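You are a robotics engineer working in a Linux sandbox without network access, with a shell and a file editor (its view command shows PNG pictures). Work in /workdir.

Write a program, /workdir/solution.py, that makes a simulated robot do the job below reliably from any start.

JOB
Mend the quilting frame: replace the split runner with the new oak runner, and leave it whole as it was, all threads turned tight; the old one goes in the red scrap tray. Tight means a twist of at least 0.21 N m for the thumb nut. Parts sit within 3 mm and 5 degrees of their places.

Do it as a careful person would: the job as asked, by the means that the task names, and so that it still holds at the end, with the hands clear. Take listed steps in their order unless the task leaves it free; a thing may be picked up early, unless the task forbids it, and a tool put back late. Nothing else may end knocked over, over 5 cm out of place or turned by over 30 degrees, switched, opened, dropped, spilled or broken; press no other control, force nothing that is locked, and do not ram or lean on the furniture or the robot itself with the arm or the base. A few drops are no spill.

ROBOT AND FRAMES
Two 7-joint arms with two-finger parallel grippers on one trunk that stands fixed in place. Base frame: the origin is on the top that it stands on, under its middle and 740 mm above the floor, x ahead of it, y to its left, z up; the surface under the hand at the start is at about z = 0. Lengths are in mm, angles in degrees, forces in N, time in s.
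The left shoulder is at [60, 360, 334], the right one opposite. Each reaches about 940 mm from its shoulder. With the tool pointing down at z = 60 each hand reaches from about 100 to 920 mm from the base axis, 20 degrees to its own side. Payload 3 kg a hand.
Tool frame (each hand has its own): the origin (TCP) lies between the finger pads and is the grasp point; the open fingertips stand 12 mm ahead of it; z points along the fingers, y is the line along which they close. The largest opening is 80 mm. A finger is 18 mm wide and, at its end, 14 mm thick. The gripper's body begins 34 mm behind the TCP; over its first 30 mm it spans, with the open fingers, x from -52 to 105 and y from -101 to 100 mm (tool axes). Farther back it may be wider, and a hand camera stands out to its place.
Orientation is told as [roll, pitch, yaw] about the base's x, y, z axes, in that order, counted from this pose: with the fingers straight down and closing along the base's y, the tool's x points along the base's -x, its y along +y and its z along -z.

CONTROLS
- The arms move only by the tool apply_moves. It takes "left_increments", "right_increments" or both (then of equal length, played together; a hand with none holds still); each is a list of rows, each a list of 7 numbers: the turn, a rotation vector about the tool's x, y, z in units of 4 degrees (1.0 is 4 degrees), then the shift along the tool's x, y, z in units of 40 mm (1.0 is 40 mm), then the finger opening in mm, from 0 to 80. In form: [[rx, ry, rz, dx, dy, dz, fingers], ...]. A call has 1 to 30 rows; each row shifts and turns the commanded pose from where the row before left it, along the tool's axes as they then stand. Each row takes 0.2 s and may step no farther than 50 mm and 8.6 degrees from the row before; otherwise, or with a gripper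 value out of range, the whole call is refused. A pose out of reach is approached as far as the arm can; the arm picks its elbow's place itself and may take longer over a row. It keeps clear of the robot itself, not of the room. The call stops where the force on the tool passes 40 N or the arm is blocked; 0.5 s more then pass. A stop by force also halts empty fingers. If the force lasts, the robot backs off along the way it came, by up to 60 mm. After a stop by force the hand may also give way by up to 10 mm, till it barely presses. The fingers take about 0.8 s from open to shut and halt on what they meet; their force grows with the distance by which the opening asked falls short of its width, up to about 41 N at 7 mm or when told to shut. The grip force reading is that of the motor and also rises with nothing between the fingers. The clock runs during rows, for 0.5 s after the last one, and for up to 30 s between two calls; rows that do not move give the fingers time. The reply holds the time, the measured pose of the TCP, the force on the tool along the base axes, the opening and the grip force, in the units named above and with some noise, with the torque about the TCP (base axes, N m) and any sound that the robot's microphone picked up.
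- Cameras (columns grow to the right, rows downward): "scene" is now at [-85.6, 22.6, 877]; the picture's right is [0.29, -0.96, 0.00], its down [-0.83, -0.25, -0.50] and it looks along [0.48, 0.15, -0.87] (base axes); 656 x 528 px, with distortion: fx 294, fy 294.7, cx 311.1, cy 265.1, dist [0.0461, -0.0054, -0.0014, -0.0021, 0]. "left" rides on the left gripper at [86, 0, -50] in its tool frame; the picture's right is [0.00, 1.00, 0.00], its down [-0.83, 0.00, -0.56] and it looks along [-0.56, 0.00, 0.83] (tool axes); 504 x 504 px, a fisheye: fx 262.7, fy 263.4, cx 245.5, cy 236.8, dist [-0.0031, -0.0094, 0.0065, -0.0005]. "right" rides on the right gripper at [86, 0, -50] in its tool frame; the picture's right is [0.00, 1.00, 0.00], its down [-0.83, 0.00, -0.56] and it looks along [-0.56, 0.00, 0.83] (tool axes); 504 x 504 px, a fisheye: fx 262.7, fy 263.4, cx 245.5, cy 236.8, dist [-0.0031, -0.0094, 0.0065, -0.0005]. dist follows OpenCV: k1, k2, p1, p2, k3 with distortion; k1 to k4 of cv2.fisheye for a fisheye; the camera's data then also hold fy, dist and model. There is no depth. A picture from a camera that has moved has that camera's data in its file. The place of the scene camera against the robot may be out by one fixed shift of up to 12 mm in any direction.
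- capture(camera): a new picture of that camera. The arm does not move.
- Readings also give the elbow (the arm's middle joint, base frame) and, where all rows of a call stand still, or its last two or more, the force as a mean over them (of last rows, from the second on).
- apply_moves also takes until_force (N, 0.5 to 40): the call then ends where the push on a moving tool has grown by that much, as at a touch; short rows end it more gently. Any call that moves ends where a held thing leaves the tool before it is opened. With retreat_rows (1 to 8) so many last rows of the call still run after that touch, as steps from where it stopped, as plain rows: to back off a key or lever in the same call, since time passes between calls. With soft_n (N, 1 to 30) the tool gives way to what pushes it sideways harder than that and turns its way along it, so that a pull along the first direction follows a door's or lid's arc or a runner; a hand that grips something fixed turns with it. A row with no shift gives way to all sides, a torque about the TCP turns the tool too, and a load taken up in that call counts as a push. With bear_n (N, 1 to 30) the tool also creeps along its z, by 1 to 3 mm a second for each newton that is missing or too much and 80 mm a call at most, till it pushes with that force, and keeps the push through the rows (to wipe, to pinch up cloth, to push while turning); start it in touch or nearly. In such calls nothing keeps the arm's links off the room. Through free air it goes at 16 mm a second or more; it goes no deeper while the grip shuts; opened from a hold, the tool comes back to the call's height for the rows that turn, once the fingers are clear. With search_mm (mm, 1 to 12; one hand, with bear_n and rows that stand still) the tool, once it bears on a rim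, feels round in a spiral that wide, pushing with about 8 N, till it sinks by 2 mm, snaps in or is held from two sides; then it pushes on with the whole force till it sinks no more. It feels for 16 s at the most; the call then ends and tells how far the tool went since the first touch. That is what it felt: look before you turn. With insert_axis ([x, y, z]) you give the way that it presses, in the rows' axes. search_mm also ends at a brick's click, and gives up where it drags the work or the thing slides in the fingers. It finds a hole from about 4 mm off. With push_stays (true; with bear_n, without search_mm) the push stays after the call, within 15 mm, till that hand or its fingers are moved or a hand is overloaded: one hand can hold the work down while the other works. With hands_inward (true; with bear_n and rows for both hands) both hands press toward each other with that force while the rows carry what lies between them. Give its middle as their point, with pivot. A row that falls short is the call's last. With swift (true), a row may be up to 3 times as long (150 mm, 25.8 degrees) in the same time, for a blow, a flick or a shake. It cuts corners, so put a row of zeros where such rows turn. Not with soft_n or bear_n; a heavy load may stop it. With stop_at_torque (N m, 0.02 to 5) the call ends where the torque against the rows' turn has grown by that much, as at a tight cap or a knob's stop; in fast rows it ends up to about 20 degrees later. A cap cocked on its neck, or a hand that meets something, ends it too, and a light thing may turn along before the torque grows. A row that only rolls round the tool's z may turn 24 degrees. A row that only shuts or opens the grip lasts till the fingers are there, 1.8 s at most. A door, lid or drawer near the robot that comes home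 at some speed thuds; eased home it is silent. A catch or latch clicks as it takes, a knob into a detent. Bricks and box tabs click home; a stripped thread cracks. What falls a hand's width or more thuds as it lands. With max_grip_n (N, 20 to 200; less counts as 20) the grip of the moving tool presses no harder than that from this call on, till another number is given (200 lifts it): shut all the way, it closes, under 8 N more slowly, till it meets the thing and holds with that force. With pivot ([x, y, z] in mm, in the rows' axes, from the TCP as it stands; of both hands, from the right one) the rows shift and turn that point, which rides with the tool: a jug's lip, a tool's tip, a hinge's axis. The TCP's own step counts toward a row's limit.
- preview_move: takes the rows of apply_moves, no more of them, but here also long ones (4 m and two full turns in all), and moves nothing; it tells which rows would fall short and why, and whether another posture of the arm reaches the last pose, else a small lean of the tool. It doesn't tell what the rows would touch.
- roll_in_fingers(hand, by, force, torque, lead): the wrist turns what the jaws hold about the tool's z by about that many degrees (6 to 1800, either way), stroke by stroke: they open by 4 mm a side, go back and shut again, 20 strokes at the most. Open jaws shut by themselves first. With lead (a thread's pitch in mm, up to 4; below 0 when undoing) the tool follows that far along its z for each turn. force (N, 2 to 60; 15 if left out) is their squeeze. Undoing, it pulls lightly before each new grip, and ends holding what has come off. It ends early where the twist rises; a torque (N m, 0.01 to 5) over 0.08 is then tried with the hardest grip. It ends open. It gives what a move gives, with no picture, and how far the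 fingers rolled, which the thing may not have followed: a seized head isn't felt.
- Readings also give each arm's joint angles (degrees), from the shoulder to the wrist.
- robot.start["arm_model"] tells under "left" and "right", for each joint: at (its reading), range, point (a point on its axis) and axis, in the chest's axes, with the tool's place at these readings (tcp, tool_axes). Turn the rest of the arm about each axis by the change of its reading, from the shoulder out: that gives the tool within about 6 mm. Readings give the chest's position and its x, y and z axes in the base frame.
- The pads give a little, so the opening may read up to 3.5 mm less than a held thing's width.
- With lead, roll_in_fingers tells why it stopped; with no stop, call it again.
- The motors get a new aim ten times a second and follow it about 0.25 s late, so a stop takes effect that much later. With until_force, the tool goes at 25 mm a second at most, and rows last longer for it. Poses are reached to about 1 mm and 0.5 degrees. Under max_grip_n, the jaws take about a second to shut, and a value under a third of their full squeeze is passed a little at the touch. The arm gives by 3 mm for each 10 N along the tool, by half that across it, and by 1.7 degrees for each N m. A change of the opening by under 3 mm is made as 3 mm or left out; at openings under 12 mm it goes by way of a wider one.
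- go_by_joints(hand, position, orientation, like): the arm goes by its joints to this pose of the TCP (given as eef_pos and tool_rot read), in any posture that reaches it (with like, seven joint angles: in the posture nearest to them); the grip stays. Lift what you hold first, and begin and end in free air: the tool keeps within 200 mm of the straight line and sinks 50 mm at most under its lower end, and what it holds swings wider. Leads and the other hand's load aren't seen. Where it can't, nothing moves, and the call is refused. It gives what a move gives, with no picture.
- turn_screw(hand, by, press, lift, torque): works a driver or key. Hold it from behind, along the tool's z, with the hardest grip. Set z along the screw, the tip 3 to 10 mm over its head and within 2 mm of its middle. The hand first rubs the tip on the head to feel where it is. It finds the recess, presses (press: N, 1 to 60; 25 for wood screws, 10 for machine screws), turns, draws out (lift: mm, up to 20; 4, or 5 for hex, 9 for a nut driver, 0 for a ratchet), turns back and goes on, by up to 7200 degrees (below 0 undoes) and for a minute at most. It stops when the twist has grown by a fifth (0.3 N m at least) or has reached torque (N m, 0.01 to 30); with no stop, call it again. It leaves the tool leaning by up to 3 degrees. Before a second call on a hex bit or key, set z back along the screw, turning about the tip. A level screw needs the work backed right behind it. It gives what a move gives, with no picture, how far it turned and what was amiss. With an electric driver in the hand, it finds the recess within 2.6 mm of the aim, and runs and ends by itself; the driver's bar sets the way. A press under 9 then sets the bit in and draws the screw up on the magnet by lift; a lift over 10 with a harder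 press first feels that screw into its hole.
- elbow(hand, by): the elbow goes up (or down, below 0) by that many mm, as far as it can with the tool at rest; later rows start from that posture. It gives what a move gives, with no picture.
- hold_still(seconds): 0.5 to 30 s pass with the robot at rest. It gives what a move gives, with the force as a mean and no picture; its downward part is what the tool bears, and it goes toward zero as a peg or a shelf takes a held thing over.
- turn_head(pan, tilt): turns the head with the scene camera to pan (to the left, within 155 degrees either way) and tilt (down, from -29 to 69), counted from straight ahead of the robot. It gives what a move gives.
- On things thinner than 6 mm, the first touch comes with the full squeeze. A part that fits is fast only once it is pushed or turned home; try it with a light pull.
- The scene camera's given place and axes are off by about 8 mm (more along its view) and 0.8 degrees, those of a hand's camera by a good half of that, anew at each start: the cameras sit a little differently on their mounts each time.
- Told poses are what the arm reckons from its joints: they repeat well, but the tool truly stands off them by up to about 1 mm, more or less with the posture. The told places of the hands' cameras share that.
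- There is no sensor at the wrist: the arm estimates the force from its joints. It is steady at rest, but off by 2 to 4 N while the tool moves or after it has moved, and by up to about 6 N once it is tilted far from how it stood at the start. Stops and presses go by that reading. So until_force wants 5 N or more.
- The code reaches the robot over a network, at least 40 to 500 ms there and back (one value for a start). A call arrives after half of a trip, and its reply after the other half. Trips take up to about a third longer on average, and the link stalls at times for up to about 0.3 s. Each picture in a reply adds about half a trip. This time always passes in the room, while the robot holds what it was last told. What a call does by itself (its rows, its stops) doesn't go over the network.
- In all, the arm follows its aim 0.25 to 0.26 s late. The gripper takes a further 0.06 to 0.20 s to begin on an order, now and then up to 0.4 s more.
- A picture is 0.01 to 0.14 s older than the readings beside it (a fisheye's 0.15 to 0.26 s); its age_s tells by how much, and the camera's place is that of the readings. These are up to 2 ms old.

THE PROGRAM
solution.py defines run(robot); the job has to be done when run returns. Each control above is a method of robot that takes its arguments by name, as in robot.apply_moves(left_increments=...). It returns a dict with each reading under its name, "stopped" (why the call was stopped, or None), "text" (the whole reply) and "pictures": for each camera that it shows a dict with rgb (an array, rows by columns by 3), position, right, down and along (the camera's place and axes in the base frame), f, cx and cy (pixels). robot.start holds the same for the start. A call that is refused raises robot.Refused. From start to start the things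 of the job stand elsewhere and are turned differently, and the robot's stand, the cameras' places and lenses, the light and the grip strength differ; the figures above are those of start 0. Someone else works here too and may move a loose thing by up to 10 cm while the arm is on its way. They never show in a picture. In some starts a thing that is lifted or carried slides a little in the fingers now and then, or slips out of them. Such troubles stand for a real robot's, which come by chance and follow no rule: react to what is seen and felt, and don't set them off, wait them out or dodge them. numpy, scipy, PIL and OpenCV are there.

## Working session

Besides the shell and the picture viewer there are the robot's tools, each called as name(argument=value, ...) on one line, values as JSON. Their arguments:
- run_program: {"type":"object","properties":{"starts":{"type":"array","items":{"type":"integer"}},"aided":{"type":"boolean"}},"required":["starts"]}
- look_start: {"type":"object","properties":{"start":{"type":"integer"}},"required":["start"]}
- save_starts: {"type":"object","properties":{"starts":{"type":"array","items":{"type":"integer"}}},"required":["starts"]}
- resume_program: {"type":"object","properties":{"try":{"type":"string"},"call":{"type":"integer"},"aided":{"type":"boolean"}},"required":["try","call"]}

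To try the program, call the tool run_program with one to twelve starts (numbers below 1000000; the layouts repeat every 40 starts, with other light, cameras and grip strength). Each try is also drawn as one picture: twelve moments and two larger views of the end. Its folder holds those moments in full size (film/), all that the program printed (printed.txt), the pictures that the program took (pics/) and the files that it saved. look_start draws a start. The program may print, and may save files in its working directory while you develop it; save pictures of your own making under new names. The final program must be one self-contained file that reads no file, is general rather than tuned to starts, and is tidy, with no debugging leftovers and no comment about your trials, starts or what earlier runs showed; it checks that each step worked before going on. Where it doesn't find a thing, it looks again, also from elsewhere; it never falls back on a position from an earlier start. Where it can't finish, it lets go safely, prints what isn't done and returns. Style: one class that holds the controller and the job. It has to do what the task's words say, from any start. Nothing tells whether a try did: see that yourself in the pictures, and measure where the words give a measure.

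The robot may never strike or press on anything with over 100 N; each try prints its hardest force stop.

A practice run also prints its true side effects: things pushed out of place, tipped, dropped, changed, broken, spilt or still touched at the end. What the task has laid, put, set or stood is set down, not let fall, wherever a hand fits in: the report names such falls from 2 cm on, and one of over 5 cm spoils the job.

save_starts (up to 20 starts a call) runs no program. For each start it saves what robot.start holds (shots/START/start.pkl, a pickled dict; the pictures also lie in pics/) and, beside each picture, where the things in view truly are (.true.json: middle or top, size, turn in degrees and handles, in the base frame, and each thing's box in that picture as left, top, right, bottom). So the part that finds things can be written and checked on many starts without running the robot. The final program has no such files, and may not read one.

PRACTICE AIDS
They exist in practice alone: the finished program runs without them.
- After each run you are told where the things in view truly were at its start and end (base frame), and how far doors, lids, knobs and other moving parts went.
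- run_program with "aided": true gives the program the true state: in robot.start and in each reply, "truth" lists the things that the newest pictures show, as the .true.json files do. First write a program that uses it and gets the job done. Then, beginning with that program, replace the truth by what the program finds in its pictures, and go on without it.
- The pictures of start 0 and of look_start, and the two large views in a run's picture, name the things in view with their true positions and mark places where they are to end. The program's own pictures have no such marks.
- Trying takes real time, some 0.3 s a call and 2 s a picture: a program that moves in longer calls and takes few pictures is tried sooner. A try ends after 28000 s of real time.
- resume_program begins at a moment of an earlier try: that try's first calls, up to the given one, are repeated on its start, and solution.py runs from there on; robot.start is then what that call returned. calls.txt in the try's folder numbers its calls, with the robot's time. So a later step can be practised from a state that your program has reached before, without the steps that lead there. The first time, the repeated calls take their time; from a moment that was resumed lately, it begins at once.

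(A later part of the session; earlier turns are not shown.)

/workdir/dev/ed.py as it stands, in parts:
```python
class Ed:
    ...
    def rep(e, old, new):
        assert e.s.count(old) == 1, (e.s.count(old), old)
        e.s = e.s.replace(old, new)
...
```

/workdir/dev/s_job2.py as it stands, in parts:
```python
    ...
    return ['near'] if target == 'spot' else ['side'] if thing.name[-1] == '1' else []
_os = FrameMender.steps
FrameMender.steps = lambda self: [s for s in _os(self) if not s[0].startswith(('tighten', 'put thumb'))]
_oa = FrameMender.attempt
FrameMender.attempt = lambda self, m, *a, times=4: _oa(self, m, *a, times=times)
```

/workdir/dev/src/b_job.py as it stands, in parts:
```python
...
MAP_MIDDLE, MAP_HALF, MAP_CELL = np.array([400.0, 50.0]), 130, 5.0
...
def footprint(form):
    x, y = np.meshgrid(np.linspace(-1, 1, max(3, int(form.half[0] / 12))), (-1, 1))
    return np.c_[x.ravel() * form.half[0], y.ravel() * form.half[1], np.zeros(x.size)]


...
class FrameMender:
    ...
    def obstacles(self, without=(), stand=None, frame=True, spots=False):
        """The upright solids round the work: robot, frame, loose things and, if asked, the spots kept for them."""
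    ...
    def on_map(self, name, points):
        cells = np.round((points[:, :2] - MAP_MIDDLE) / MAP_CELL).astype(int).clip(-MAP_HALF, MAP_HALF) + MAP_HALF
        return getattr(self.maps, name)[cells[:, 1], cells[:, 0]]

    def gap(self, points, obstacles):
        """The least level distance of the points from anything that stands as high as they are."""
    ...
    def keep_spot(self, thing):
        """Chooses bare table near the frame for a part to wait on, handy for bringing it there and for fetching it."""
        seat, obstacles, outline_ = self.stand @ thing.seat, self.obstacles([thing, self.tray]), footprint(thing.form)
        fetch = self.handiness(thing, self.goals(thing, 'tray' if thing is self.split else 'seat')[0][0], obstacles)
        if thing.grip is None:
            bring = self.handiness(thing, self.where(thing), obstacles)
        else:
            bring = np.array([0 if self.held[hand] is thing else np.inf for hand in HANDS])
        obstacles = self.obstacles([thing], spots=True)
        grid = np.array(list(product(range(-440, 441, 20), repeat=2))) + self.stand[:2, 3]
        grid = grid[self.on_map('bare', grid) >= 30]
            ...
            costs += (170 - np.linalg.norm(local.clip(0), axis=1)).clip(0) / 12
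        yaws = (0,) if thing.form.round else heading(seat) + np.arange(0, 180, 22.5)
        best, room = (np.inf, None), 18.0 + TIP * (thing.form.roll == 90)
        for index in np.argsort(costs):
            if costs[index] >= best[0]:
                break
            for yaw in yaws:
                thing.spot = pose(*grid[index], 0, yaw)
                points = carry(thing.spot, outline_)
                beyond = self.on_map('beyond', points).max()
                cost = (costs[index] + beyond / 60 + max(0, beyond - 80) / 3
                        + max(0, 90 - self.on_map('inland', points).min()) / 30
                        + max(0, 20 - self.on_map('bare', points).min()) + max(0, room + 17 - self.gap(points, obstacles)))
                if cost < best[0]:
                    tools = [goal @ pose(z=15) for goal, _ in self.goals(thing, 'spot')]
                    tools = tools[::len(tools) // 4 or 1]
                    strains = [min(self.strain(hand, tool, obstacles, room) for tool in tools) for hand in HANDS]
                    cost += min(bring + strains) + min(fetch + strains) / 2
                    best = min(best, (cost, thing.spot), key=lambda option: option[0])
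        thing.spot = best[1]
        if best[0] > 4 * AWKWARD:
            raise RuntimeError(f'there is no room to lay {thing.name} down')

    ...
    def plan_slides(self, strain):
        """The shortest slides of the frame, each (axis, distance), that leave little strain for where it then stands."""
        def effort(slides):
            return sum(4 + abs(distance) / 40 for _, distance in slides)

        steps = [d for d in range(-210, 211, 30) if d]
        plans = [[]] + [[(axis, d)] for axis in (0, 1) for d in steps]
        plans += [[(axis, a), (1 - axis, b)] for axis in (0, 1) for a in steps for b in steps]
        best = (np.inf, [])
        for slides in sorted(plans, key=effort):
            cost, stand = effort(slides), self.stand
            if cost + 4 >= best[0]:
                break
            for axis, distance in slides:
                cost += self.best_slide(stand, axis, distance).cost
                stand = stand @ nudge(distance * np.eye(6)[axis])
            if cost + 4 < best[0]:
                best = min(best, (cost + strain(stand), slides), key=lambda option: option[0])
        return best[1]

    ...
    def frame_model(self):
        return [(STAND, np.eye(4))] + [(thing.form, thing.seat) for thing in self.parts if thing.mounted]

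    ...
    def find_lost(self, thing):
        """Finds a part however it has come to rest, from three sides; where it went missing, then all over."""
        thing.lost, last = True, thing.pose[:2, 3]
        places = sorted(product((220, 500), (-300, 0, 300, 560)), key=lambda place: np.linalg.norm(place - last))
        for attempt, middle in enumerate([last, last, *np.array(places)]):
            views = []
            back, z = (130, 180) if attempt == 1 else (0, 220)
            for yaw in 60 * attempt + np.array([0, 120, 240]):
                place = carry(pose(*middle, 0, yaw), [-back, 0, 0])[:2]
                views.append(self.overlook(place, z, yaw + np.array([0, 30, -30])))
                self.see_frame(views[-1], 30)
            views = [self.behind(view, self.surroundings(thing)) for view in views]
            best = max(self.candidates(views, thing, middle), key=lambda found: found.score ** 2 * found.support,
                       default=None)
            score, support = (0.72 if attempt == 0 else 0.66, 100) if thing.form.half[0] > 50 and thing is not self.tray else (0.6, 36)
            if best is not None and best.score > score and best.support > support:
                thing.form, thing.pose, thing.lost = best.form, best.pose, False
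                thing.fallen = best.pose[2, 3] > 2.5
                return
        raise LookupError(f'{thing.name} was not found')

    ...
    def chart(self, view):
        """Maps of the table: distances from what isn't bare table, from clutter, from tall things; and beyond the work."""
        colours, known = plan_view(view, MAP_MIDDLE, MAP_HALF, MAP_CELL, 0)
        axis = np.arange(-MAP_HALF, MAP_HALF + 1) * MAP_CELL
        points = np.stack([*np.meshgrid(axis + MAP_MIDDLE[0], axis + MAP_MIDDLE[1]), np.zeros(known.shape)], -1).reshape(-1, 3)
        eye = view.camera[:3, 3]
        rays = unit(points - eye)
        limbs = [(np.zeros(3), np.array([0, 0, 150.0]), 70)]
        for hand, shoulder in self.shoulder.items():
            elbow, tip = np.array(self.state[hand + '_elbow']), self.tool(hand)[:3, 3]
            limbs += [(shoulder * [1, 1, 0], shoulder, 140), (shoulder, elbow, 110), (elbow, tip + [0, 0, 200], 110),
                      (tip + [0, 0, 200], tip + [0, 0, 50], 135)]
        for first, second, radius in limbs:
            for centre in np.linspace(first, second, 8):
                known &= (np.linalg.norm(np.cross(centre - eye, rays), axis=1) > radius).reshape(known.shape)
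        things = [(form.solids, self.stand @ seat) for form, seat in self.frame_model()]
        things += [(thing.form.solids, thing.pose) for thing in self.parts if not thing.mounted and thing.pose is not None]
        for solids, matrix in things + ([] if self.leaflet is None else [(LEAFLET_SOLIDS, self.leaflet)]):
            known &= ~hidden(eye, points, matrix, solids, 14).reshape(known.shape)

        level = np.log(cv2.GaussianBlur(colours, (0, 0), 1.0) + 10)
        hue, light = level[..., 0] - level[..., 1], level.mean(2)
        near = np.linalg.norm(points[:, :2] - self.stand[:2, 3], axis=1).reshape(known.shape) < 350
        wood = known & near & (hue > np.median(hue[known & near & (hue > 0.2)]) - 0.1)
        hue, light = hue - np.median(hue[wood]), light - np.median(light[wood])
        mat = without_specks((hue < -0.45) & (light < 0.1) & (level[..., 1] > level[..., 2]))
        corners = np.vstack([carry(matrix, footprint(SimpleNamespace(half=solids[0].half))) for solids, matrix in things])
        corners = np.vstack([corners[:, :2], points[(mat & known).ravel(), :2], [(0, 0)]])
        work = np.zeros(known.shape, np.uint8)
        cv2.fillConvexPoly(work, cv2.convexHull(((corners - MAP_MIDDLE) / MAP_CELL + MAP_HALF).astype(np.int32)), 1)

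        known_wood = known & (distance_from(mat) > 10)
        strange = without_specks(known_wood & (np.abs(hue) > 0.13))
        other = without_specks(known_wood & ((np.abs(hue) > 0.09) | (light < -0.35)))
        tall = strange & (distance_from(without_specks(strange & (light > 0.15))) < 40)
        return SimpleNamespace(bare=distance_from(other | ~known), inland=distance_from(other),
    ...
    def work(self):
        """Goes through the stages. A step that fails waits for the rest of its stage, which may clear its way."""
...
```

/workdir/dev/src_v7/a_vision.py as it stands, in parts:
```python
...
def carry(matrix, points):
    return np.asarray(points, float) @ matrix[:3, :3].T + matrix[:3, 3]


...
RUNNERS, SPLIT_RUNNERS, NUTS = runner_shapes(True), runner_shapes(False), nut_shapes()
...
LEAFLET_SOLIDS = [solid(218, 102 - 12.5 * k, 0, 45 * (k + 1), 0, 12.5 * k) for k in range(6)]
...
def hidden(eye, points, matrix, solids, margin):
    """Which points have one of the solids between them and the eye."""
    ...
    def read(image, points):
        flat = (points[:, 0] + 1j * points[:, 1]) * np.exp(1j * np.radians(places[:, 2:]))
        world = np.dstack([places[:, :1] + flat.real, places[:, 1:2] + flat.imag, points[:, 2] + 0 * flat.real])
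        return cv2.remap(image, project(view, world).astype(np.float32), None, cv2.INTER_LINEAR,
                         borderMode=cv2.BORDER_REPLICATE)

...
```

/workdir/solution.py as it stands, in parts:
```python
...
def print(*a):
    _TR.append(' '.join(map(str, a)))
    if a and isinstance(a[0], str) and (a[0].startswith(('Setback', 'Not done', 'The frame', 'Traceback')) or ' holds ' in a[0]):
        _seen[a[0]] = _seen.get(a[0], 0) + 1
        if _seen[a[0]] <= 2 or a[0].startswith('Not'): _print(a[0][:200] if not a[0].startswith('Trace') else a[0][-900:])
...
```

```bash
cd /workdir/dev; cat > t.py <<'E'
from ed import *
with Ed() as e:
    e.rep('''                cost = (costs[index] + beyond / 60 + max(0, beyond - 80) / 3
                        + max(0, 90 - self.on_map('inland', points).min()) / 30
                        + max(0, 20 - self.on_map('bare', points).min()) + max(0, room + 17 - self.gap(points, obstacles)))
''', '''                cost = (costs[index] + beyond / 60 + max(0, beyond - 80) / 3
                        + max(0, 90 - self.on_map('inland', points).min()) / 30
                        + max(0, 20 - self.on_map('bare', points).min())
                        + max(0, room + 17 - self.gap(points, obstacles)))
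''')
    e.rep('''"""The shortest slides of the frame, each (axis, distance), that leave little strain for where it then stands."""''',
          '''"""The shortest slides of the frame, each (axis, distance), that leave little strain where it then stands."""''')
    e.rep('''            score, support = (0.72 if attempt == 0 else 0.66, 100) if thing.form.half[0] > 50 and thing is not self.tray else (0.6, 36)
''', '''            bar = thing.forms is not NUTS and thing is not self.tray
            score, support = (0.72 if attempt == 0 else 0.66, 100) if bar else (0.6, 36)
''')
    e.rep('''"""Maps of the table: distances from what isn't bare table, from clutter, from tall things; and beyond the work."""''',
          '''"""Maps of the table: distances from what isn't bare table, from clutter, from tall things and from the work."""''')
    e.rep('''        points = np.stack([*np.meshgrid(axis + MAP_MIDDLE[0], axis + MAP_MIDDLE[1]), np.zeros(known.shape)], -1).reshape(-1, 3)
''', '''        points = np.dstack(np.meshgrid(axis + MAP_MIDDLE[0], axis + MAP_MIDDLE[1], 0.0)).reshape(-1, 3)
''')
    e.rep('''        things = [(form.solids, self.stand @ seat) for form, seat in self.frame_model()]
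        things += [(thing.form.solids, thing.pose) for thing in self.parts if not thing.mounted and thing.pose is not None]
        for solids, matrix in things + ([] if self.leaflet is None else [(LEAFLET_SOLIDS, self.leaflet)]):
            known &= ~hidden(eye, points, matrix, solids, 14).reshape(known.shape)
''', '''        things = [(form, self.stand @ seat) for form, seat in self.frame_model()]
        things += [(thing.form, thing.pose) for thing in self.parts if not thing.mounted and thing.pose is not None]
        leaflet = [] if self.leaflet is None else [(LEAFLET_SOLIDS, self.leaflet)]
        for solids, matrix in [(form.solids, matrix) for form, matrix in things] + leaflet:
            known &= ~hidden(eye, points, matrix, solids, 14).reshape(known.shape)
''')
    e.rep('''        corners = np.vstack([carry(matrix, footprint(SimpleNamespace(half=solids[0].half))) for solids, matrix in things])
''', '''        corners = np.vstack([carry(matrix, footprint(form.solids[0])) for form, matrix in things])
''')
    e.rep("seat, obstacles, outline_ = self.stand @ thing.seat, self.obstacles([thing, self.tray]), footprint(thing.form)",
          "seat, obstacles, rim = self.stand @ thing.seat, self.obstacles([thing, self.tray]), footprint(thing.form)")
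    e.rep("points = carry(thing.spot, outline_)", "points = carry(thing.spot, rim)")
E
python3 t.py; awk 'length>120{print FILENAME": "FNR": "length}' src/a_vision.py src/b_job.py
python3 - <<'E'
import numpy as np
axis=np.arange(3.)
a=np.stack([*np.meshgrid(axis+1, axis+10), np.zeros((3,3))], -1).reshape(-1,3)
b=np.dstack(np.meshgrid(axis+1, axis+10, 0.0)).reshape(-1,3)
print(np.array_equal(a,b))
E
sed -i "s/^_os = FrameMender.steps$//; s/^FrameMender.steps = .*/FrameMender.tighten = lambda self, nut: None/; s/^_oa = FrameMender.attempt$//; s/^FrameMender.attempt = .*//" s_job.py; cat s_job.py s_job2.py; python3 -m pyflakes --version; ./build.sh final; python3 -m pyflakes ../solution.py; ./build.sh
```

```text
True
VERBOSE = False
def SCHEDULE(thing, target, rng):
    if thing.name == 'new runner': return ['plain'] if rng.random() < .6 else ['side', 'plain']
    if thing.forms is NUTS: return [rng.choice(['plain', 'plain', 'side'])] if rng.random() < 0.3 else []
    return ['plain'] if rng.random() < 0.35 else []

FrameMender.tighten = lambda self, nut: None


VERBOSE = False
def SCHEDULE(thing, target, rng):
    if thing.name == 'new runner': return ['side']
    if thing.forms is NUTS: return ['near'] if target == 'spot' and rng.random() < 0.3 else []
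    if thing.name == 'split runner': return ['near']
    return ['near'] if target == 'spot' else ['side'] if thing.name[-1] == '1' else []
_os = FrameMender.steps
FrameMender.steps = lambda self: [s for s in _os(self) if not s[0].startswith(('tighten', 'put thumb'))]
_oa = FrameMender.attempt
FrameMender.attempt = lambda self, m, *a, times=4: _oa(self, m, *a, times=times)
1711 ../solution.py
1786 ../solution.py
python3.13: No module named pyflakes
python3.13: No module named pyflakes
```

```bash
cd /workdir/dev; cat > lint.py <<'E'
import ast, re, collections
src = open('src/a_vision.py').read() + open('src/b_job.py').read()
tree = ast.parse(src)
loads = collections.Counter()
for n in ast.walk(tree):
    if isinstance(n, ast.Name) and isinstance(n.ctx, ast.Load): loads[n.id] += 1
    if isinstance(n, ast.Attribute) and isinstance(n.ctx, ast.Load): loads[n.attr] += 1
for n in ast.walk(tree):
    if isinstance(n, ast.FunctionDef):
        if not loads[n.name] and n.name not in ('run', '__init__'): print('unused def', n.name)
        st = {x.id for x in ast.walk(n) if isinstance(x, ast.Name) and isinstance(x.ctx, ast.Store)} | {a.arg for a in n.args.args}
        ld = {x.id for x in ast.walk(n) if isinstance(x, ast.Name) and isinstance(x.ctx, ast.Load)}
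        for v in st - ld - {'_'}: print('unused local', n.name, v)
for n in tree.body:
    if isinstance(n, ast.Assign):
        for x in ast.walk(n):
            if isinstance(x, ast.Name) and isinstance(x.ctx, ast.Store) and not loads[x.id]: print('unused global', x.id)
import builtins
stores = {x.id for x in ast.walk(tree) if isinstance(x, ast.Name) and isinstance(x.ctx, ast.Store)} | {x.name for x in ast.walk(tree) if isinstance(x, (ast.FunctionDef, ast.ClassDef))} | {x.arg for x in ast.walk(tree) if isinstance(x, ast.arg)} | {(a.asname or a.name) for x in ast.walk(tree) if isinstance(x, (ast.Import, ast.ImportFrom)) for a in x.names} | {x.name for x in ast.walk(tree) if isinstance(x, ast.ExceptHandler)}
for x in ast.walk(tree):
    if isinstance(x, ast.Name) and x.id not in stores and not hasattr(builtins, x.id): print('undefined', x.id)
meths = {x.name for x in ast.walk(tree) if isinstance(x, ast.FunctionDef)} | {x.attr for x in ast.walk(tree) if isinstance(x, ast.Attribute) and isinstance(x.ctx, ast.Store)}
for x in ast.walk(tree):
    if isinstance(x, ast.Attribute) and isinstance(x.value, ast.Name) and x.value.id == 'self' and x.attr not in meths: print('no attr', x.attr)
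print('long', [i + 1 for i, l in enumerate(src.split('\n')) if len(l) > 120])
E
python3 lint.py
```

```text
unused local follow self
unused local behind self
unused local recognise self
unused local turns self
long []
```

run_program(starts=[144,145,146,147,148,149,150,151,152,153,154,155])

```text
start 144: the program ran to its end; ended at 1190 s after 728 calls; force stops 0; side effects: none; picture: runs/021_start144/film.png
truly, at the start (base frame, mm): frame stand middle [296.0, 45.0, 48.0], turned 16.0 degrees; oak runner middle [274.0, 120.0, 59.0], turned 16.0 degrees; oak runner middle [601.0, 17.0, 9.0], turned 91.0 degrees; frame stretcher middle [176.0, 10.0, 75.0], turned 106.0 degrees; frame stretcher middle [416.0, 81.0, 75.0], turned 106.0 degrees; thumb nut middle [198.0, -65.0, 90.0], turned 16.0 degrees; thumb nut middle [154.0, 85.0, 90.0], turned 16.0 degrees; thumb nut middle [438.0, 6.0, 90.0], turned 16.0 degrees; thumb nut middle [394.0, 156.0, 90.0], turned 16.0 degrees; split runner middle [318.0, -29.0, 59.0], turned 16.0 degrees; scrap tray top [702.0, 29.0, 4.0], turned 5.0 degrees; quilting frame leaflet middle [672.0, 328.0, 133.0], turned 3.0 degrees; red scrap tray middle [702.0, 29.0, 11.0], turned 5.0 degrees
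truly, at the end (base frame, mm): frame stand middle [297.0, 44.0, 48.0], turned 16.0 degrees; oak runner middle [276.0, 119.0, 59.0], turned 16.0 degrees; oak runner middle [318.0, -32.0, 59.0], turned 16.0 degrees; frame stretcher middle [177.0, 9.0, 75.0], turned 106.0 degrees; frame stretcher middle [417.0, 78.0, 75.0], turned 106.0 degrees; thumb nut middle [199.0, -66.0, 90.0], turned 45.0 degrees; thumb nut middle [156.0, 84.0, 90.0], turned -47.0 degrees; thumb nut middle [439.0, 3.0, 90.0], turned -175.0 degrees; thumb nut middle [396.0, 153.0, 90.0], turned 14.0 degrees; split runner middle [700.0, 31.0, 13.0], turned 95.0 degrees; scrap tray top [702.0, 29.0, 4.0], turned 5.0 degrees
thumb nut 1 holds 0.31 N m
thumb nut 2 holds 0.36 N m
thumb nut 3 holds 0.36 N m
thumb nut 4 holds 0.37 N m
The frame is mended.

start 145: the program ran to its end; ended at 1589 s after 970 calls; force stops 0; side effects: none; picture: runs/021_start145/film.png
truly, at the start (base frame, mm): frame stand middle [256.0, 129.0, 48.0], turned 17.0 degrees; oak runner middle [233.0, 204.0, 59.0], turned 17.0 degrees; oak runner middle [410.0, 346.0, 9.0], turned 130.0 degrees; frame stretcher middle [136.0, 93.0, 75.0], turned 107.0 degrees; frame stretcher middle [375.0, 166.0, 75.0], turned 107.0 degrees; thumb nut middle [159.0, 18.0, 90.0], turned 17.0 degrees; thumb nut middle [113.0, 167.0, 90.0], turned 17.0 degrees; thumb nut middle [398.0, 91.0, 90.0], turned 17.0 degrees; thumb nut middle [352.0, 241.0, 90.0], turned 17.0 degrees; split runner middle [279.0, 55.0, 59.0], turned 17.0 degrees; scrap tray top [476.0, 431.0, 4.0], turned 47.0 degrees; quilting frame leaflet middle [247.0, 634.0, 133.0], turned 42.0 degrees; red scrap tray middle [476.0, 431.0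, 11.0], turned 47.0 degrees; blue doll quilt middle [594.0, 732.0, 22.0], its own corners [[656.0, 669.0, 3.0], [528.0, 707.0, 3.0], [523.0, 829.0, 9.0], [590.0, 719.0, 72.0]], 27% lying open
truly, at the end (base frame, mm): frame stand middle [256.0, 129.0, 48.0], turned 16.0 degrees; oak runner middle [234.0, 204.0, 59.0], turned 16.0 degrees; oak runner middle [278.0, 54.0, 59.0], turned 16.0 degrees; frame stretcher middle [136.0, 94.0, 75.0], turned 107.0 degrees; frame stretcher middle [376.0, 164.0, 75.0], turned 106.0 degrees; thumb nut middle [158.0, 19.0, 90.0], turned -10.0 degrees; thumb nut middle [114.0, 169.0, 90.0], turned -39.0 degrees; thumb nut middle [398.0, 90.0, 90.0], turned -169.0 degrees; thumb nut middle [354.0, 240.0, 90.0], turned -20.0 degrees; split runner middle [480.0, 431.0, 13.0], turned 137.0 degrees; scrap tray top [476.0, 431.0, 4.0], turned 47.0 degrees
thumb nut 1 holds 0.37 N m
thumb nut 2 holds 0.27 N m
thumb nut 3 holds 0.29 N m
thumb nut 4 holds 0.29 N m
The frame is mended.

start 146: the program ran to its end; ended at 1567 s after 805 calls; force stops 0; side effects: none; picture: runs/021_start146/film.png
truly, at the start (base frame, mm): frame stand middle [335.0, -38.0, 48.0], turned 29.0 degrees; oak runner middle [297.0, 31.0, 59.0], turned 29.0 degrees; oak runner middle [573.0, 23.0, 9.0], turned 93.0 degrees; frame stretcher middle [226.0, -98.0, 75.0], turned 119.0 degrees; frame stretcher middle [445.0, 23.0, 75.0], turned 119.0 degrees; thumb nut middle [263.0, -166.0, 90.0], turned 29.0 degrees; thumb nut middle [188.0, -29.0, 90.0], turned 29.0 degrees; thumb nut middle [482.0, -46.0, 90.0], turned 29.0 degrees; thumb nut middle [407.0, 91.0, 90.0], turned 29.0 degrees; split runner middle [373.0,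 -106.0, 59.0], turned 29.0 degrees; scrap tray top [699.0, 20.0, 4.0], turned 6.0 degrees; quilting frame leaflet middle [675.0, 319.0, 133.0], turned 0.0 degrees; red scrap tray middle [699.0, 20.0, 11.0], turned 6.0 degrees
truly, at the end (base frame, mm): frame stand middle [333.0, -38.0, 48.0], turned 28.0 degrees; oak runner middle [296.0, 30.0, 59.0], turned 28.0 degrees; oak runner middle [369.0, -108.0, 59.0], turned 28.0 degrees; frame stretcher middle [223.0, -97.0, 75.0], turned 118.0 degrees; frame stretcher middle [443.0, 20.0, 75.0], turned 118.0 degrees; thumb nut middle [259.0, -166.0, 90.0], turned 23.0 degrees; thumb nut middle [186.0, -28.0, 90.0], turned 175.0 degrees; thumb nut middle [480.0, -49.0, 90.0], turned -156.0 degrees; thumb nut middle [407.0, 89.0, 90.0], turned 74.0 degrees; split runner middle [701.0, 24.0, 13.0], turned -84.0 degrees; scrap tray top [699.0, 20.0, 4.0], turned 6.0 degrees
thumb nut 1 holds 0.33 N m
thumb nut 2 holds 0.37 N m
thumb nut 3 holds 0.30 N m
thumb nut 4 holds 0.35 N m
The frame is mended.

start 147: the program ran to its end; ended at 1460 s after 869 calls; force stops 0; side effects: none; picture: runs/021_start147/film.png
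truly, at the start (base frame, mm): frame stand middle [218.0, 165.0, 48.0], turned 23.0 degrees; oak runner middle [188.0, 237.0, 59.0], turned 23.0 degrees; oak runner middle [325.0, 419.0, 9.0], turned 128.0 degrees; frame stretcher middle [103.0, 117.0, 75.0], turned 113.0 degrees; frame stretcher middle [333.0, 214.0, 75.0], turned 113.0 degrees; thumb nut middle [133.0, 45.0, 90.0], turned 23.0 degrees; thumb nut middle [72.0, 189.0, 90.0], turned 23.0 degrees; thumb nut middle [363.0, 142.0, 90.0], turned 23.0 degrees; thumb nut middle [303.0, 286.0, 90.0], turned 23.0 degrees; split runner middle [248.0, 94.0, 59.0], turned 23.0 degrees; scrap tray top [408.0, 522.0, 4.0], turned 32.0 degrees; red scrap tray middle [408.0, 522.0, 11.0], turned 32.0 degrees; quilting frame leaflet middle [156.0, 699.0, 133.0], turned 45.0 degrees
truly, at the end (base frame, mm): frame stand middle [218.0, 164.0, 48.0], turned 22.0 degrees; oak runner middle [189.0, 237.0, 59.0], turned 22.0 degrees; oak runner middle [248.0, 92.0, 59.0], turned 22.0 degrees; frame stretcher middle [102.0, 117.0, 75.0], turned 112.0 degrees; frame stretcher middle [334.0, 211.0, 75.0], turned 112.0 degrees; thumb nut middle [132.0, 45.0, 90.0], turned 121.0 degrees; thumb nut middle [73.0, 189.0, 90.0], turned 64.0 degrees; thumb nut middle [363.0, 139.0, 90.0], turned 154.0 degrees; thumb nut middle [305.0, 284.0, 90.0], turned 70.0 degrees; split runner middle [412.0, 522.0, 13.0], turned 122.0 degrees; scrap tray top [408.0, 522.0, 4.0], turned 32.0 degrees
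Setback: the right arm found no way.
thumb nut 1 holds 0.29 N m
thumb nut 2 holds 0.34 N m
thumb nut 3 holds 0.41 N m
thumb nut 4 holds 0.32 N m
The frame is mended.

start 148: the program ran to its end; ended at 938 s after 559 calls; force stops 0; side effects: runner split is still touched; picture: runs/021_start148/film.png
truly, at the start (base frame, mm): frame stand middle [248.0, -24.0, 48.0], turned 67.0 degrees; oak runner middle [176.0, 7.0, 59.0], turned 67.0 degrees; oak runner middle [550.0, 26.0, 9.0], turned 95.0 degrees; frame stretcher middle [199.0, -139.0, 75.0], turned 157.0 degrees; frame stretcher middle [297.0, 91.0, 75.0], turned 157.0 degrees; thumb nut middle [270.0, -169.0, 90.0], turned 67.0 degrees; thumb nut middle [127.0, -108.0, 90.0], turned 67.0 degrees; thumb nut middle [369.0, 60.0, 90.0], turned 67.0 degrees; thumb nut middle [225.0, 122.0, 90.0], turned 67.0 degrees; split runner middle [319.0, -55.0, 59.0], turned 67.0 degrees; scrap tray top [650.0, 20.0, 4.0], turned 0.0 degrees; quilting frame leaflet middle [629.0, 324.0, 133.0], turned -5.0 degrees; red scrap tray middle [650.0, 20.0, 11.0], turned 0.0 degrees
truly, at the end (base frame, mm): frame stand middle [247.0, -24.0, 48.0], turned 67.0 degrees; oak runner middle [176.0, 6.0, 59.0], turned 67.0 degrees; oak runner middle [550.0, 26.0, 9.0], turned 95.0 degrees; frame stretcher middle [588.0, -204.0, 7.0], turned 179.0 degrees; frame stretcher middle [448.0, -105.0, 7.0], turned 67.0 degrees; thumb nut middle [507.0, -145.0, 8.0], turned -100.0 degrees; thumb nut middle [507.0, -264.0, 8.0], turned -87.0 degrees; thumb nut middle [287.0, 216.0, 8.0], turned -112.0 degrees; thumb nut middle [468.0, 137.0, 8.0], turned -157.0 degrees; split runner middle [387.0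, 389.0, 550.0], turned -175.0 degrees; scrap tray top [650.0, 20.0, 4.0], turned 0.0 degrees
Setback: the place for split runner was not found.
Setback: the place for split runner was not found.
Setback: there was no bare ground under split runner.
Setback: there was no bare ground under split runner.
Not done: put the split runner in the scrap tray; put new runner on; put stretcher 1 on; put stretcher 2 on; screw thumb nut 1 on tight; screw thumb nut 2 on tight; screw thumb nut 3 on tight; screw t

start 149: the program ran to its end; ended at 1624 s after 837 calls; force stops 0; side effects: none; picture: runs/021_start149/film.png
truly, at the start (base frame, mm): frame stand middle [354.0, -30.0, 48.0], turned -19.0 degrees; oak runner middle [379.0, 44.0, 59.0], turned -19.0 degrees; oak runner middle [588.0, -7.0, 9.0], turned 88.0 degrees; frame stretcher middle [236.0, 10.0, 75.0], turned 71.0 degrees; frame stretcher middle [473.0, -70.0, 75.0], turned 71.0 degrees; thumb nut middle [211.0, -64.0, 90.0], turned -19.0 degrees; thumb nut middle [261.0, 84.0, 90.0], turned -19.0 degrees; thumb nut middle [448.0, -144.0, 90.0], turned -19.0 degrees; thumb nut middle [498.0, 4.0, 90.0], turned -19.0 degrees; split runner middle [329.0, -104.0, 59.0], turned -19.0 degrees; scrap tray top [688.0, 28.0, 4.0], turned -5.0 degrees; quilting frame leaflet middle [662.0, 340.0, 133.0], turned 1.0 degrees; red scrap tray middle [688.0, 28.0, 11.0], turned -5.0 degrees
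truly, at the end (base frame, mm): frame stand middle [353.0, -29.0, 48.0], turned -19.0 degrees; oak runner middle [379.0, 44.0, 59.0], turned -19.0 degrees; oak runner middle [327.0, -102.0, 59.0], turned -19.0 degrees; frame stretcher middle [235.0, 12.0, 75.0], turned 71.0 degrees; frame stretcher middle [472.0, -70.0, 75.0], turned 71.0 degrees; thumb nut middle [210.0, -62.0, 90.0], turned 117.0 degrees; thumb nut middle [261.0, 85.0, 90.0], turned -4.0 degrees; thumb nut middle [446.0, -144.0, 90.0], turned -161.0 degrees; thumb nut middle [497.0, 3.0, 90.0], turned -79.0 degrees; split runner middle [685.0, 30.0, 13.0], turned -96.0 degrees; scrap tray top [688.0, 28.0, 4.0], turned -5.0 degrees
thumb nut 1 holds 0.32 N m
thumb nut 2 holds 0.36 N m
thumb nut 3 holds 0.33 N m
thumb nut 4 holds 0.32 N m
The frame is mended.

start 150: the program ran to its end; ended at 1247 s after 762 calls; force stops 0; side effects: none; picture: runs/021_start150/film.png
truly, at the start (base frame, mm): frame stand middle [310.0, -10.0, 48.0], turned 40.0 degrees; oak runner middle [260.0, 50.0, 59.0], turned 40.0 degrees; oak runner middle [600.0, 1.0, 9.0], turned 90.0 degrees; frame stretcher middle [214.0, -90.0, 75.0], turned 130.0 degrees; frame stretcher middle [406.0, 71.0, 75.0], turned 130.0 degrees; thumb nut middle [264.0, -150.0, 90.0], turned 40.0 degrees; thumb nut middle [164.0, -30.0, 90.0], turned 40.0 degrees; thumb nut middle [456.0, 11.0, 90.0], turned 40.0 degrees; thumb nut middle [356.0, 130.0, 90.0], turned 40.0 degrees; split runner middle [360.0, -69.0, 59.0], turned 40.0 degrees; scrap tray top [713.0, 22.0, 4.0], turned -6.0 degrees; quilting frame leaflet middle [668.0, 328.0, 133.0], turned -4.0 degrees; red scrap tray middle [713.0,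 22.0, 11.0], turned -6.0 degrees
truly, at the end (base frame, mm): frame stand middle [311.0, -10.0, 48.0], turned 39.0 degrees; oak runner middle [262.0, 51.0, 59.0], turned 39.0 degrees; oak runner middle [359.0, -70.0, 59.0], turned 39.0 degrees; frame stretcher middle [214.0, -88.0, 75.0], turned 129.0 degrees; frame stretcher middle [409.0, 68.0, 75.0], turned 129.0 degrees; thumb nut middle [262.0, -149.0, 90.0], turned 69.0 degrees; thumb nut middle [164.0, -27.0, 90.0], turned 134.0 degrees; thumb nut middle [457.0, 8.0, 90.0], turned -140.0 degrees; thumb nut middle [360.0, 129.0, 90.0], turned 145.0 degrees; split runner middle [710.0, 25.0, 13.0], turned -97.0 degrees; scrap tray top [713.0, 22.0, 4.0], turned -6.0 degrees
thumb nut 1 holds 0.35 N m
thumb nut 2 holds 0.30 N m
thumb nut 3 holds 0.28 N m
thumb nut 4 holds 0.35 N m
The frame is mended.

start 151: the program ran to its end; ended at 1475 s after 879 calls; force stops 1, the hardest at 40 N; side effects: none; picture: runs/021_start151/film.png
truly, at the start (base frame, mm): frame stand middle [283.0, -95.0, 48.0], turned 41.0 degrees; oak runner middle [232.0, -37.0, 59.0], turned 41.0 degrees; oak runner middle [580.0, 2.0, 9.0], turned 88.0 degrees; frame stretcher middle [189.0, -178.0, 75.0], turned 131.0 degrees; frame stretcher middle [377.0, -13.0, 75.0], turned 131.0 degrees; thumb nut middle [241.0, -236.0, 90.0], turned 41.0 degrees; thumb nut middle [138.0, -119.0, 90.0], turned 41.0 degrees; thumb nut middle [429.0, -72.0, 90.0], turned 41.0 degrees; thumb nut middle [326.0, 46.0, 90.0], turned 41.0 degrees; split runner middle [335.0, -154.0, 59.0], turned 41.0 degrees; scrap tray top [697.0, 28.0, 4.0], turned 6.0 degrees; quilting frame leaflet middle [688.0, 338.0, 133.0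], turned 1.0 degrees; red scrap tray middle [697.0, 28.0, 11.0], turned 6.0 degrees
truly, at the end (base frame, mm): frame stand middle [282.0, -93.0, 48.0], turned 41.0 degrees; oak runner middle [231.0, -34.0, 59.0], turned 41.0 degrees; oak runner middle [333.0, -152.0, 59.0], turned 41.0 degrees; frame stretcher middle [187.0, -175.0, 75.0], turned -49.0 degrees; frame stretcher middle [377.0, -12.0, 75.0], turned 131.0 degrees; thumb nut middle [239.0, -234.0, 90.0], turned 135.0 degrees; thumb nut middle [136.0, -116.0, 90.0], turned 45.0 degrees; thumb nut middle [427.0, -70.0, 90.0], turned -146.0 degrees; thumb nut middle [325.0, 48.0, 90.0], turned -119.0 degrees; split runner middle [695.0, 26.0, 13.0], turned 96.0 degrees; scrap tray top [697.0, 28.0, 4.0], turned 6.0 degrees
Setback: stretcher 2 slipped out of the fingers.
thumb nut 1 holds 0.38 N m
thumb nut 2 holds 0.32 N m
thumb nut 3 holds 0.30 N m
thumb nut 4 holds 0.27 N m
The frame is mended.

start 152: the program ran to its end; ended at 1377 s after 815 calls; force stops 0; side effects: none; picture: runs/021_start152/film.png
truly, at the start (base frame, mm): frame stand middle [344.0, 8.0, 48.0], turned 37.0 degrees; oak runner middle [297.0, 70.0, 59.0], turned 37.0 degrees; oak runner middle [572.0, 8.0, 9.0], turned 84.0 degrees; frame stretcher middle [244.0, -67.0, 75.0], turned 127.0 degrees; frame stretcher middle [443.0, 83.0, 75.0], turned 127.0 degrees; thumb nut middle [291.0, -129.0, 90.0], turned 37.0 degrees; thumb nut middle [197.0, -5.0, 90.0], turned 37.0 degrees; thumb nut middle [490.0, 21.0, 90.0], turned 37.0 degrees; thumb nut middle [397.0, 146.0, 90.0], turned 37.0 degrees; split runner middle [390.0, -54.0, 59.0], turned 37.0 degrees; scrap tray top [721.0, 17.0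, 4.0], turned 5.0 degrees; quilting frame leaflet middle [648.0, 326.0, 133.0], turned 4.0 degrees; red scrap tray middle [721.0, 17.0, 11.0], turned 5.0 degrees
truly, at the end (base frame, mm): frame stand middle [343.0, 7.0, 48.0], turned 37.0 degrees; oak runner middle [297.0, 69.0, 59.0], turned 37.0 degrees; oak runner middle [390.0, -56.0, 59.0], turned 37.0 degrees; frame stretcher middle [243.0, -68.0, 75.0], turned 127.0 degrees; frame stretcher middle [443.0, 82.0, 75.0], turned 127.0 degrees; thumb nut middle [290.0, -130.0, 90.0], turned 144.0 degrees; thumb nut middle [196.0, -6.0, 90.0], turned -50.0 degrees; thumb nut middle [490.0, 20.0, 90.0], turned -145.0 degrees; thumb nut middle [396.0, 144.0, 90.0], turned 108.0 degrees; split runner middle [716.0, 36.0, 13.0], turned -85.0 degrees; scrap tray top [721.0, 17.0, 4.0], turned 5.0 degrees
thumb nut 1 holds 0.43 N m
thumb nut 2 holds 0.40 N m
thumb nut 3 holds 0.28 N m
thumb nut 4 holds 0.29 N m
The frame is mended.

start 153: the program ran to its end; ended at 1578 s after 893 calls; force stops 0; side effects: none; picture: runs/021_start153/film.png
truly, at the start (base frame, mm): frame stand middle [298.0, -98.0, 48.0], turned -30.0 degrees; oak runner middle [337.0, -30.0, 59.0], turned -30.0 degrees; oak runner middle [604.0, 13.0, 9.0], turned 88.0 degrees; frame stretcher middle [189.0, -35.0, 75.0], turned 60.0 degrees; frame stretcher middle [406.0, -160.0, 75.0], turned 60.0 degrees; thumb nut middle [150.0, -103.0, 90.0], turned -30.0 degrees; thumb nut middle [228.0, 33.0, 90.0], turned -30.0 degrees; thumb nut middle [367.0, -228.0, 90.0], turned -30.0 degrees; thumb nut middle [445.0, -93.0, 90.0], turned -30.0 degrees; split runner middle [259.0, -165.0, 59.0], turned -30.0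 degrees; scrap tray top [704.0, 20.0, 4.0], turned 7.0 degrees; quilting frame leaflet middle [673.0, 331.0, 133.0], turned 2.0 degrees; red scrap tray middle [704.0, 20.0, 11.0], turned 7.0 degrees
truly, at the end (base frame, mm): frame stand middle [298.0, -98.0, 48.0], turned -31.0 degrees; oak runner middle [339.0, -31.0, 59.0], turned -31.0 degrees; oak runner middle [259.0, -165.0, 59.0], turned -31.0 degrees; frame stretcher middle [191.0, -34.0, 75.0], turned 59.0 degrees; frame stretcher middle [406.0, -162.0, 75.0], turned 59.0 degrees; thumb nut middle [151.0, -101.0, 90.0], turned -76.0 degrees; thumb nut middle [231.0, 33.0, 90.0], turned -93.0 degrees; thumb nut middle [366.0, -229.0, 90.0], turned 119.0 degrees; thumb nut middle [446.0, -95.0, 90.0], turned -20.0 degrees; split runner middle [700.0, 17.0, 13.0], turned -83.0 degrees; scrap tray top [704.0, 20.0, 4.0], turned 7.0 degrees
thumb nut 1 holds 0.42 N m
thumb nut 2 holds 0.27 N m
thumb nut 3 holds 0.33 N m
thumb nut 4 holds 0.30 N m
The frame is mended.

start 154: the program ran to its end; ended at 1807 s after 858 calls; force stops 0; side effects: none; picture: runs/021_start154/film.png
truly, at the start (base frame, mm): frame stand middle [365.0, 34.0, 48.0], turned 39.0 degrees; oak runner middle [316.0, 95.0, 59.0], turned 39.0 degrees; oak runner middle [597.0, -9.0, 9.0], turned 88.0 degrees; frame stretcher middle [267.0, -44.0, 75.0], turned 129.0 degrees; frame stretcher middle [462.0, 112.0, 75.0], turned 129.0 degrees; thumb nut middle [315.0, -105.0, 90.0], turned 39.0 degrees; thumb nut middle [218.0, 17.0, 90.0], turned 39.0 degrees; thumb nut middle [511.0, 51.0, 90.0], turned 39.0 degrees; thumb nut middle [414.0, 173.0, 90.0], turned 39.0 degrees; split runner middle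 [413.0, -27.0, 59.0], turned 39.0 degrees; scrap tray top [709.0, 17.0, 4.0], turned 8.0 degrees; quilting frame leaflet middle [667.0, 326.0, 133.0], turned 0.0 degrees; red scrap tray middle [709.0, 17.0, 11.0], turned 8.0 degrees
truly, at the end (base frame, mm): frame stand middle [364.0, 30.0, 48.0], turned 37.0 degrees; oak runner middle [317.0, 92.0, 59.0], turned 37.0 degrees; oak runner middle [411.0, -33.0, 59.0], turned 37.0 degrees; frame stretcher middle [265.0, -45.0, 75.0], turned 127.0 degrees; frame stretcher middle [465.0, 105.0, 75.0], turned 127.0 degrees; thumb nut middle [311.0, -108.0, 90.0], turned 151.0 degrees; thumb nut middle [217.0, 17.0, 90.0], turned 34.0 degrees; thumb nut middle [511.0, 42.0, 90.0], turned -170.0 degrees; thumb nut middle [418.0, 167.0, 90.0], turned -5.0 degrees; split runner middle [710.0, 20.0, 13.0], turned -82.0 degrees; scrap tray top [709.0, 17.0, 4.0], turned 8.0 degrees
thumb nut 1 holds 0.28 N m
thumb nut 2 holds 0.29 N m
thumb nut 3 holds 0.29 N m
thumb nut 4 holds 0.36 N m
The frame is mended.

start 155: the program ran to its end; ended at 1444 s after 875 calls; force stops 0; side effects: none; picture: runs/021_start155/film.png
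truly, at the start (base frame, mm): frame stand middle [320.0, 73.0, 48.0], turned 6.0 degrees; oak runner middle [312.0, 150.0, 59.0], turned 6.0 degrees; oak runner middle [583.0, 24.0, 9.0], turned 95.0 degrees; frame stretcher middle [195.0, 60.0, 75.0], turned 96.0 degrees; frame stretcher middle [444.0, 85.0, 75.0], turned 96.0 degrees; thumb nut middle [203.0, -17.0, 90.0], turned 6.0 degrees; thumb nut middle [188.0, 138.0, 90.0], turned 6.0 degrees; thumb nut middle [452.0, 7.0, 90.0], turned 6.0 degrees; thumb nut middle [436.0, 163.0, 90.0], turned 6.0 degrees; split runner middle [328.0, -5.0, 59.0], turned 6.0 degrees; scrap tray top [689.0, 36.0, 4.0], turned 2.0 degrees; red scrap tray middle [689.0, 36.0, 11.0], turned 2.0 degrees; quilting frame leaflet middle [681.0, 330.0, 133.0], turned -2.0 degrees
truly, at the end (base frame, mm): frame stand middle [319.0, 73.0, 48.0], turned 5.0 degrees; oak runner middle [313.0, 151.0, 59.0], turned 5.0 degrees; oak runner middle [326.0, -5.0, 59.0], turned 5.0 degrees; frame stretcher middle [195.0, 62.0, 75.0], turned 95.0 degrees; frame stretcher middle [444.0, 84.0, 75.0], turned 95.0 degrees; thumb nut middle [201.0, -15.0, 90.0], turned 66.0 degrees; thumb nut middle [188.0, 141.0, 90.0], turned -29.0 degrees; thumb nut middle [450.0, 6.0, 90.0], turned 161.0 degrees; thumb nut middle [438.0, 161.0, 90.0], turned 126.0 degrees; split runner middle [686.0, 34.0, 13.0], turned -88.0 degrees; scrap tray top [689.0, 36.0, 4.0], turned 2.0 degrees
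thumb nut 1 holds 0.25 N m
thumb nut 2 holds 0.28 N m
thumb nut 3 holds 0.36 N m
thumb nut 4 holds 0.28 N m
The frame is mended.
```

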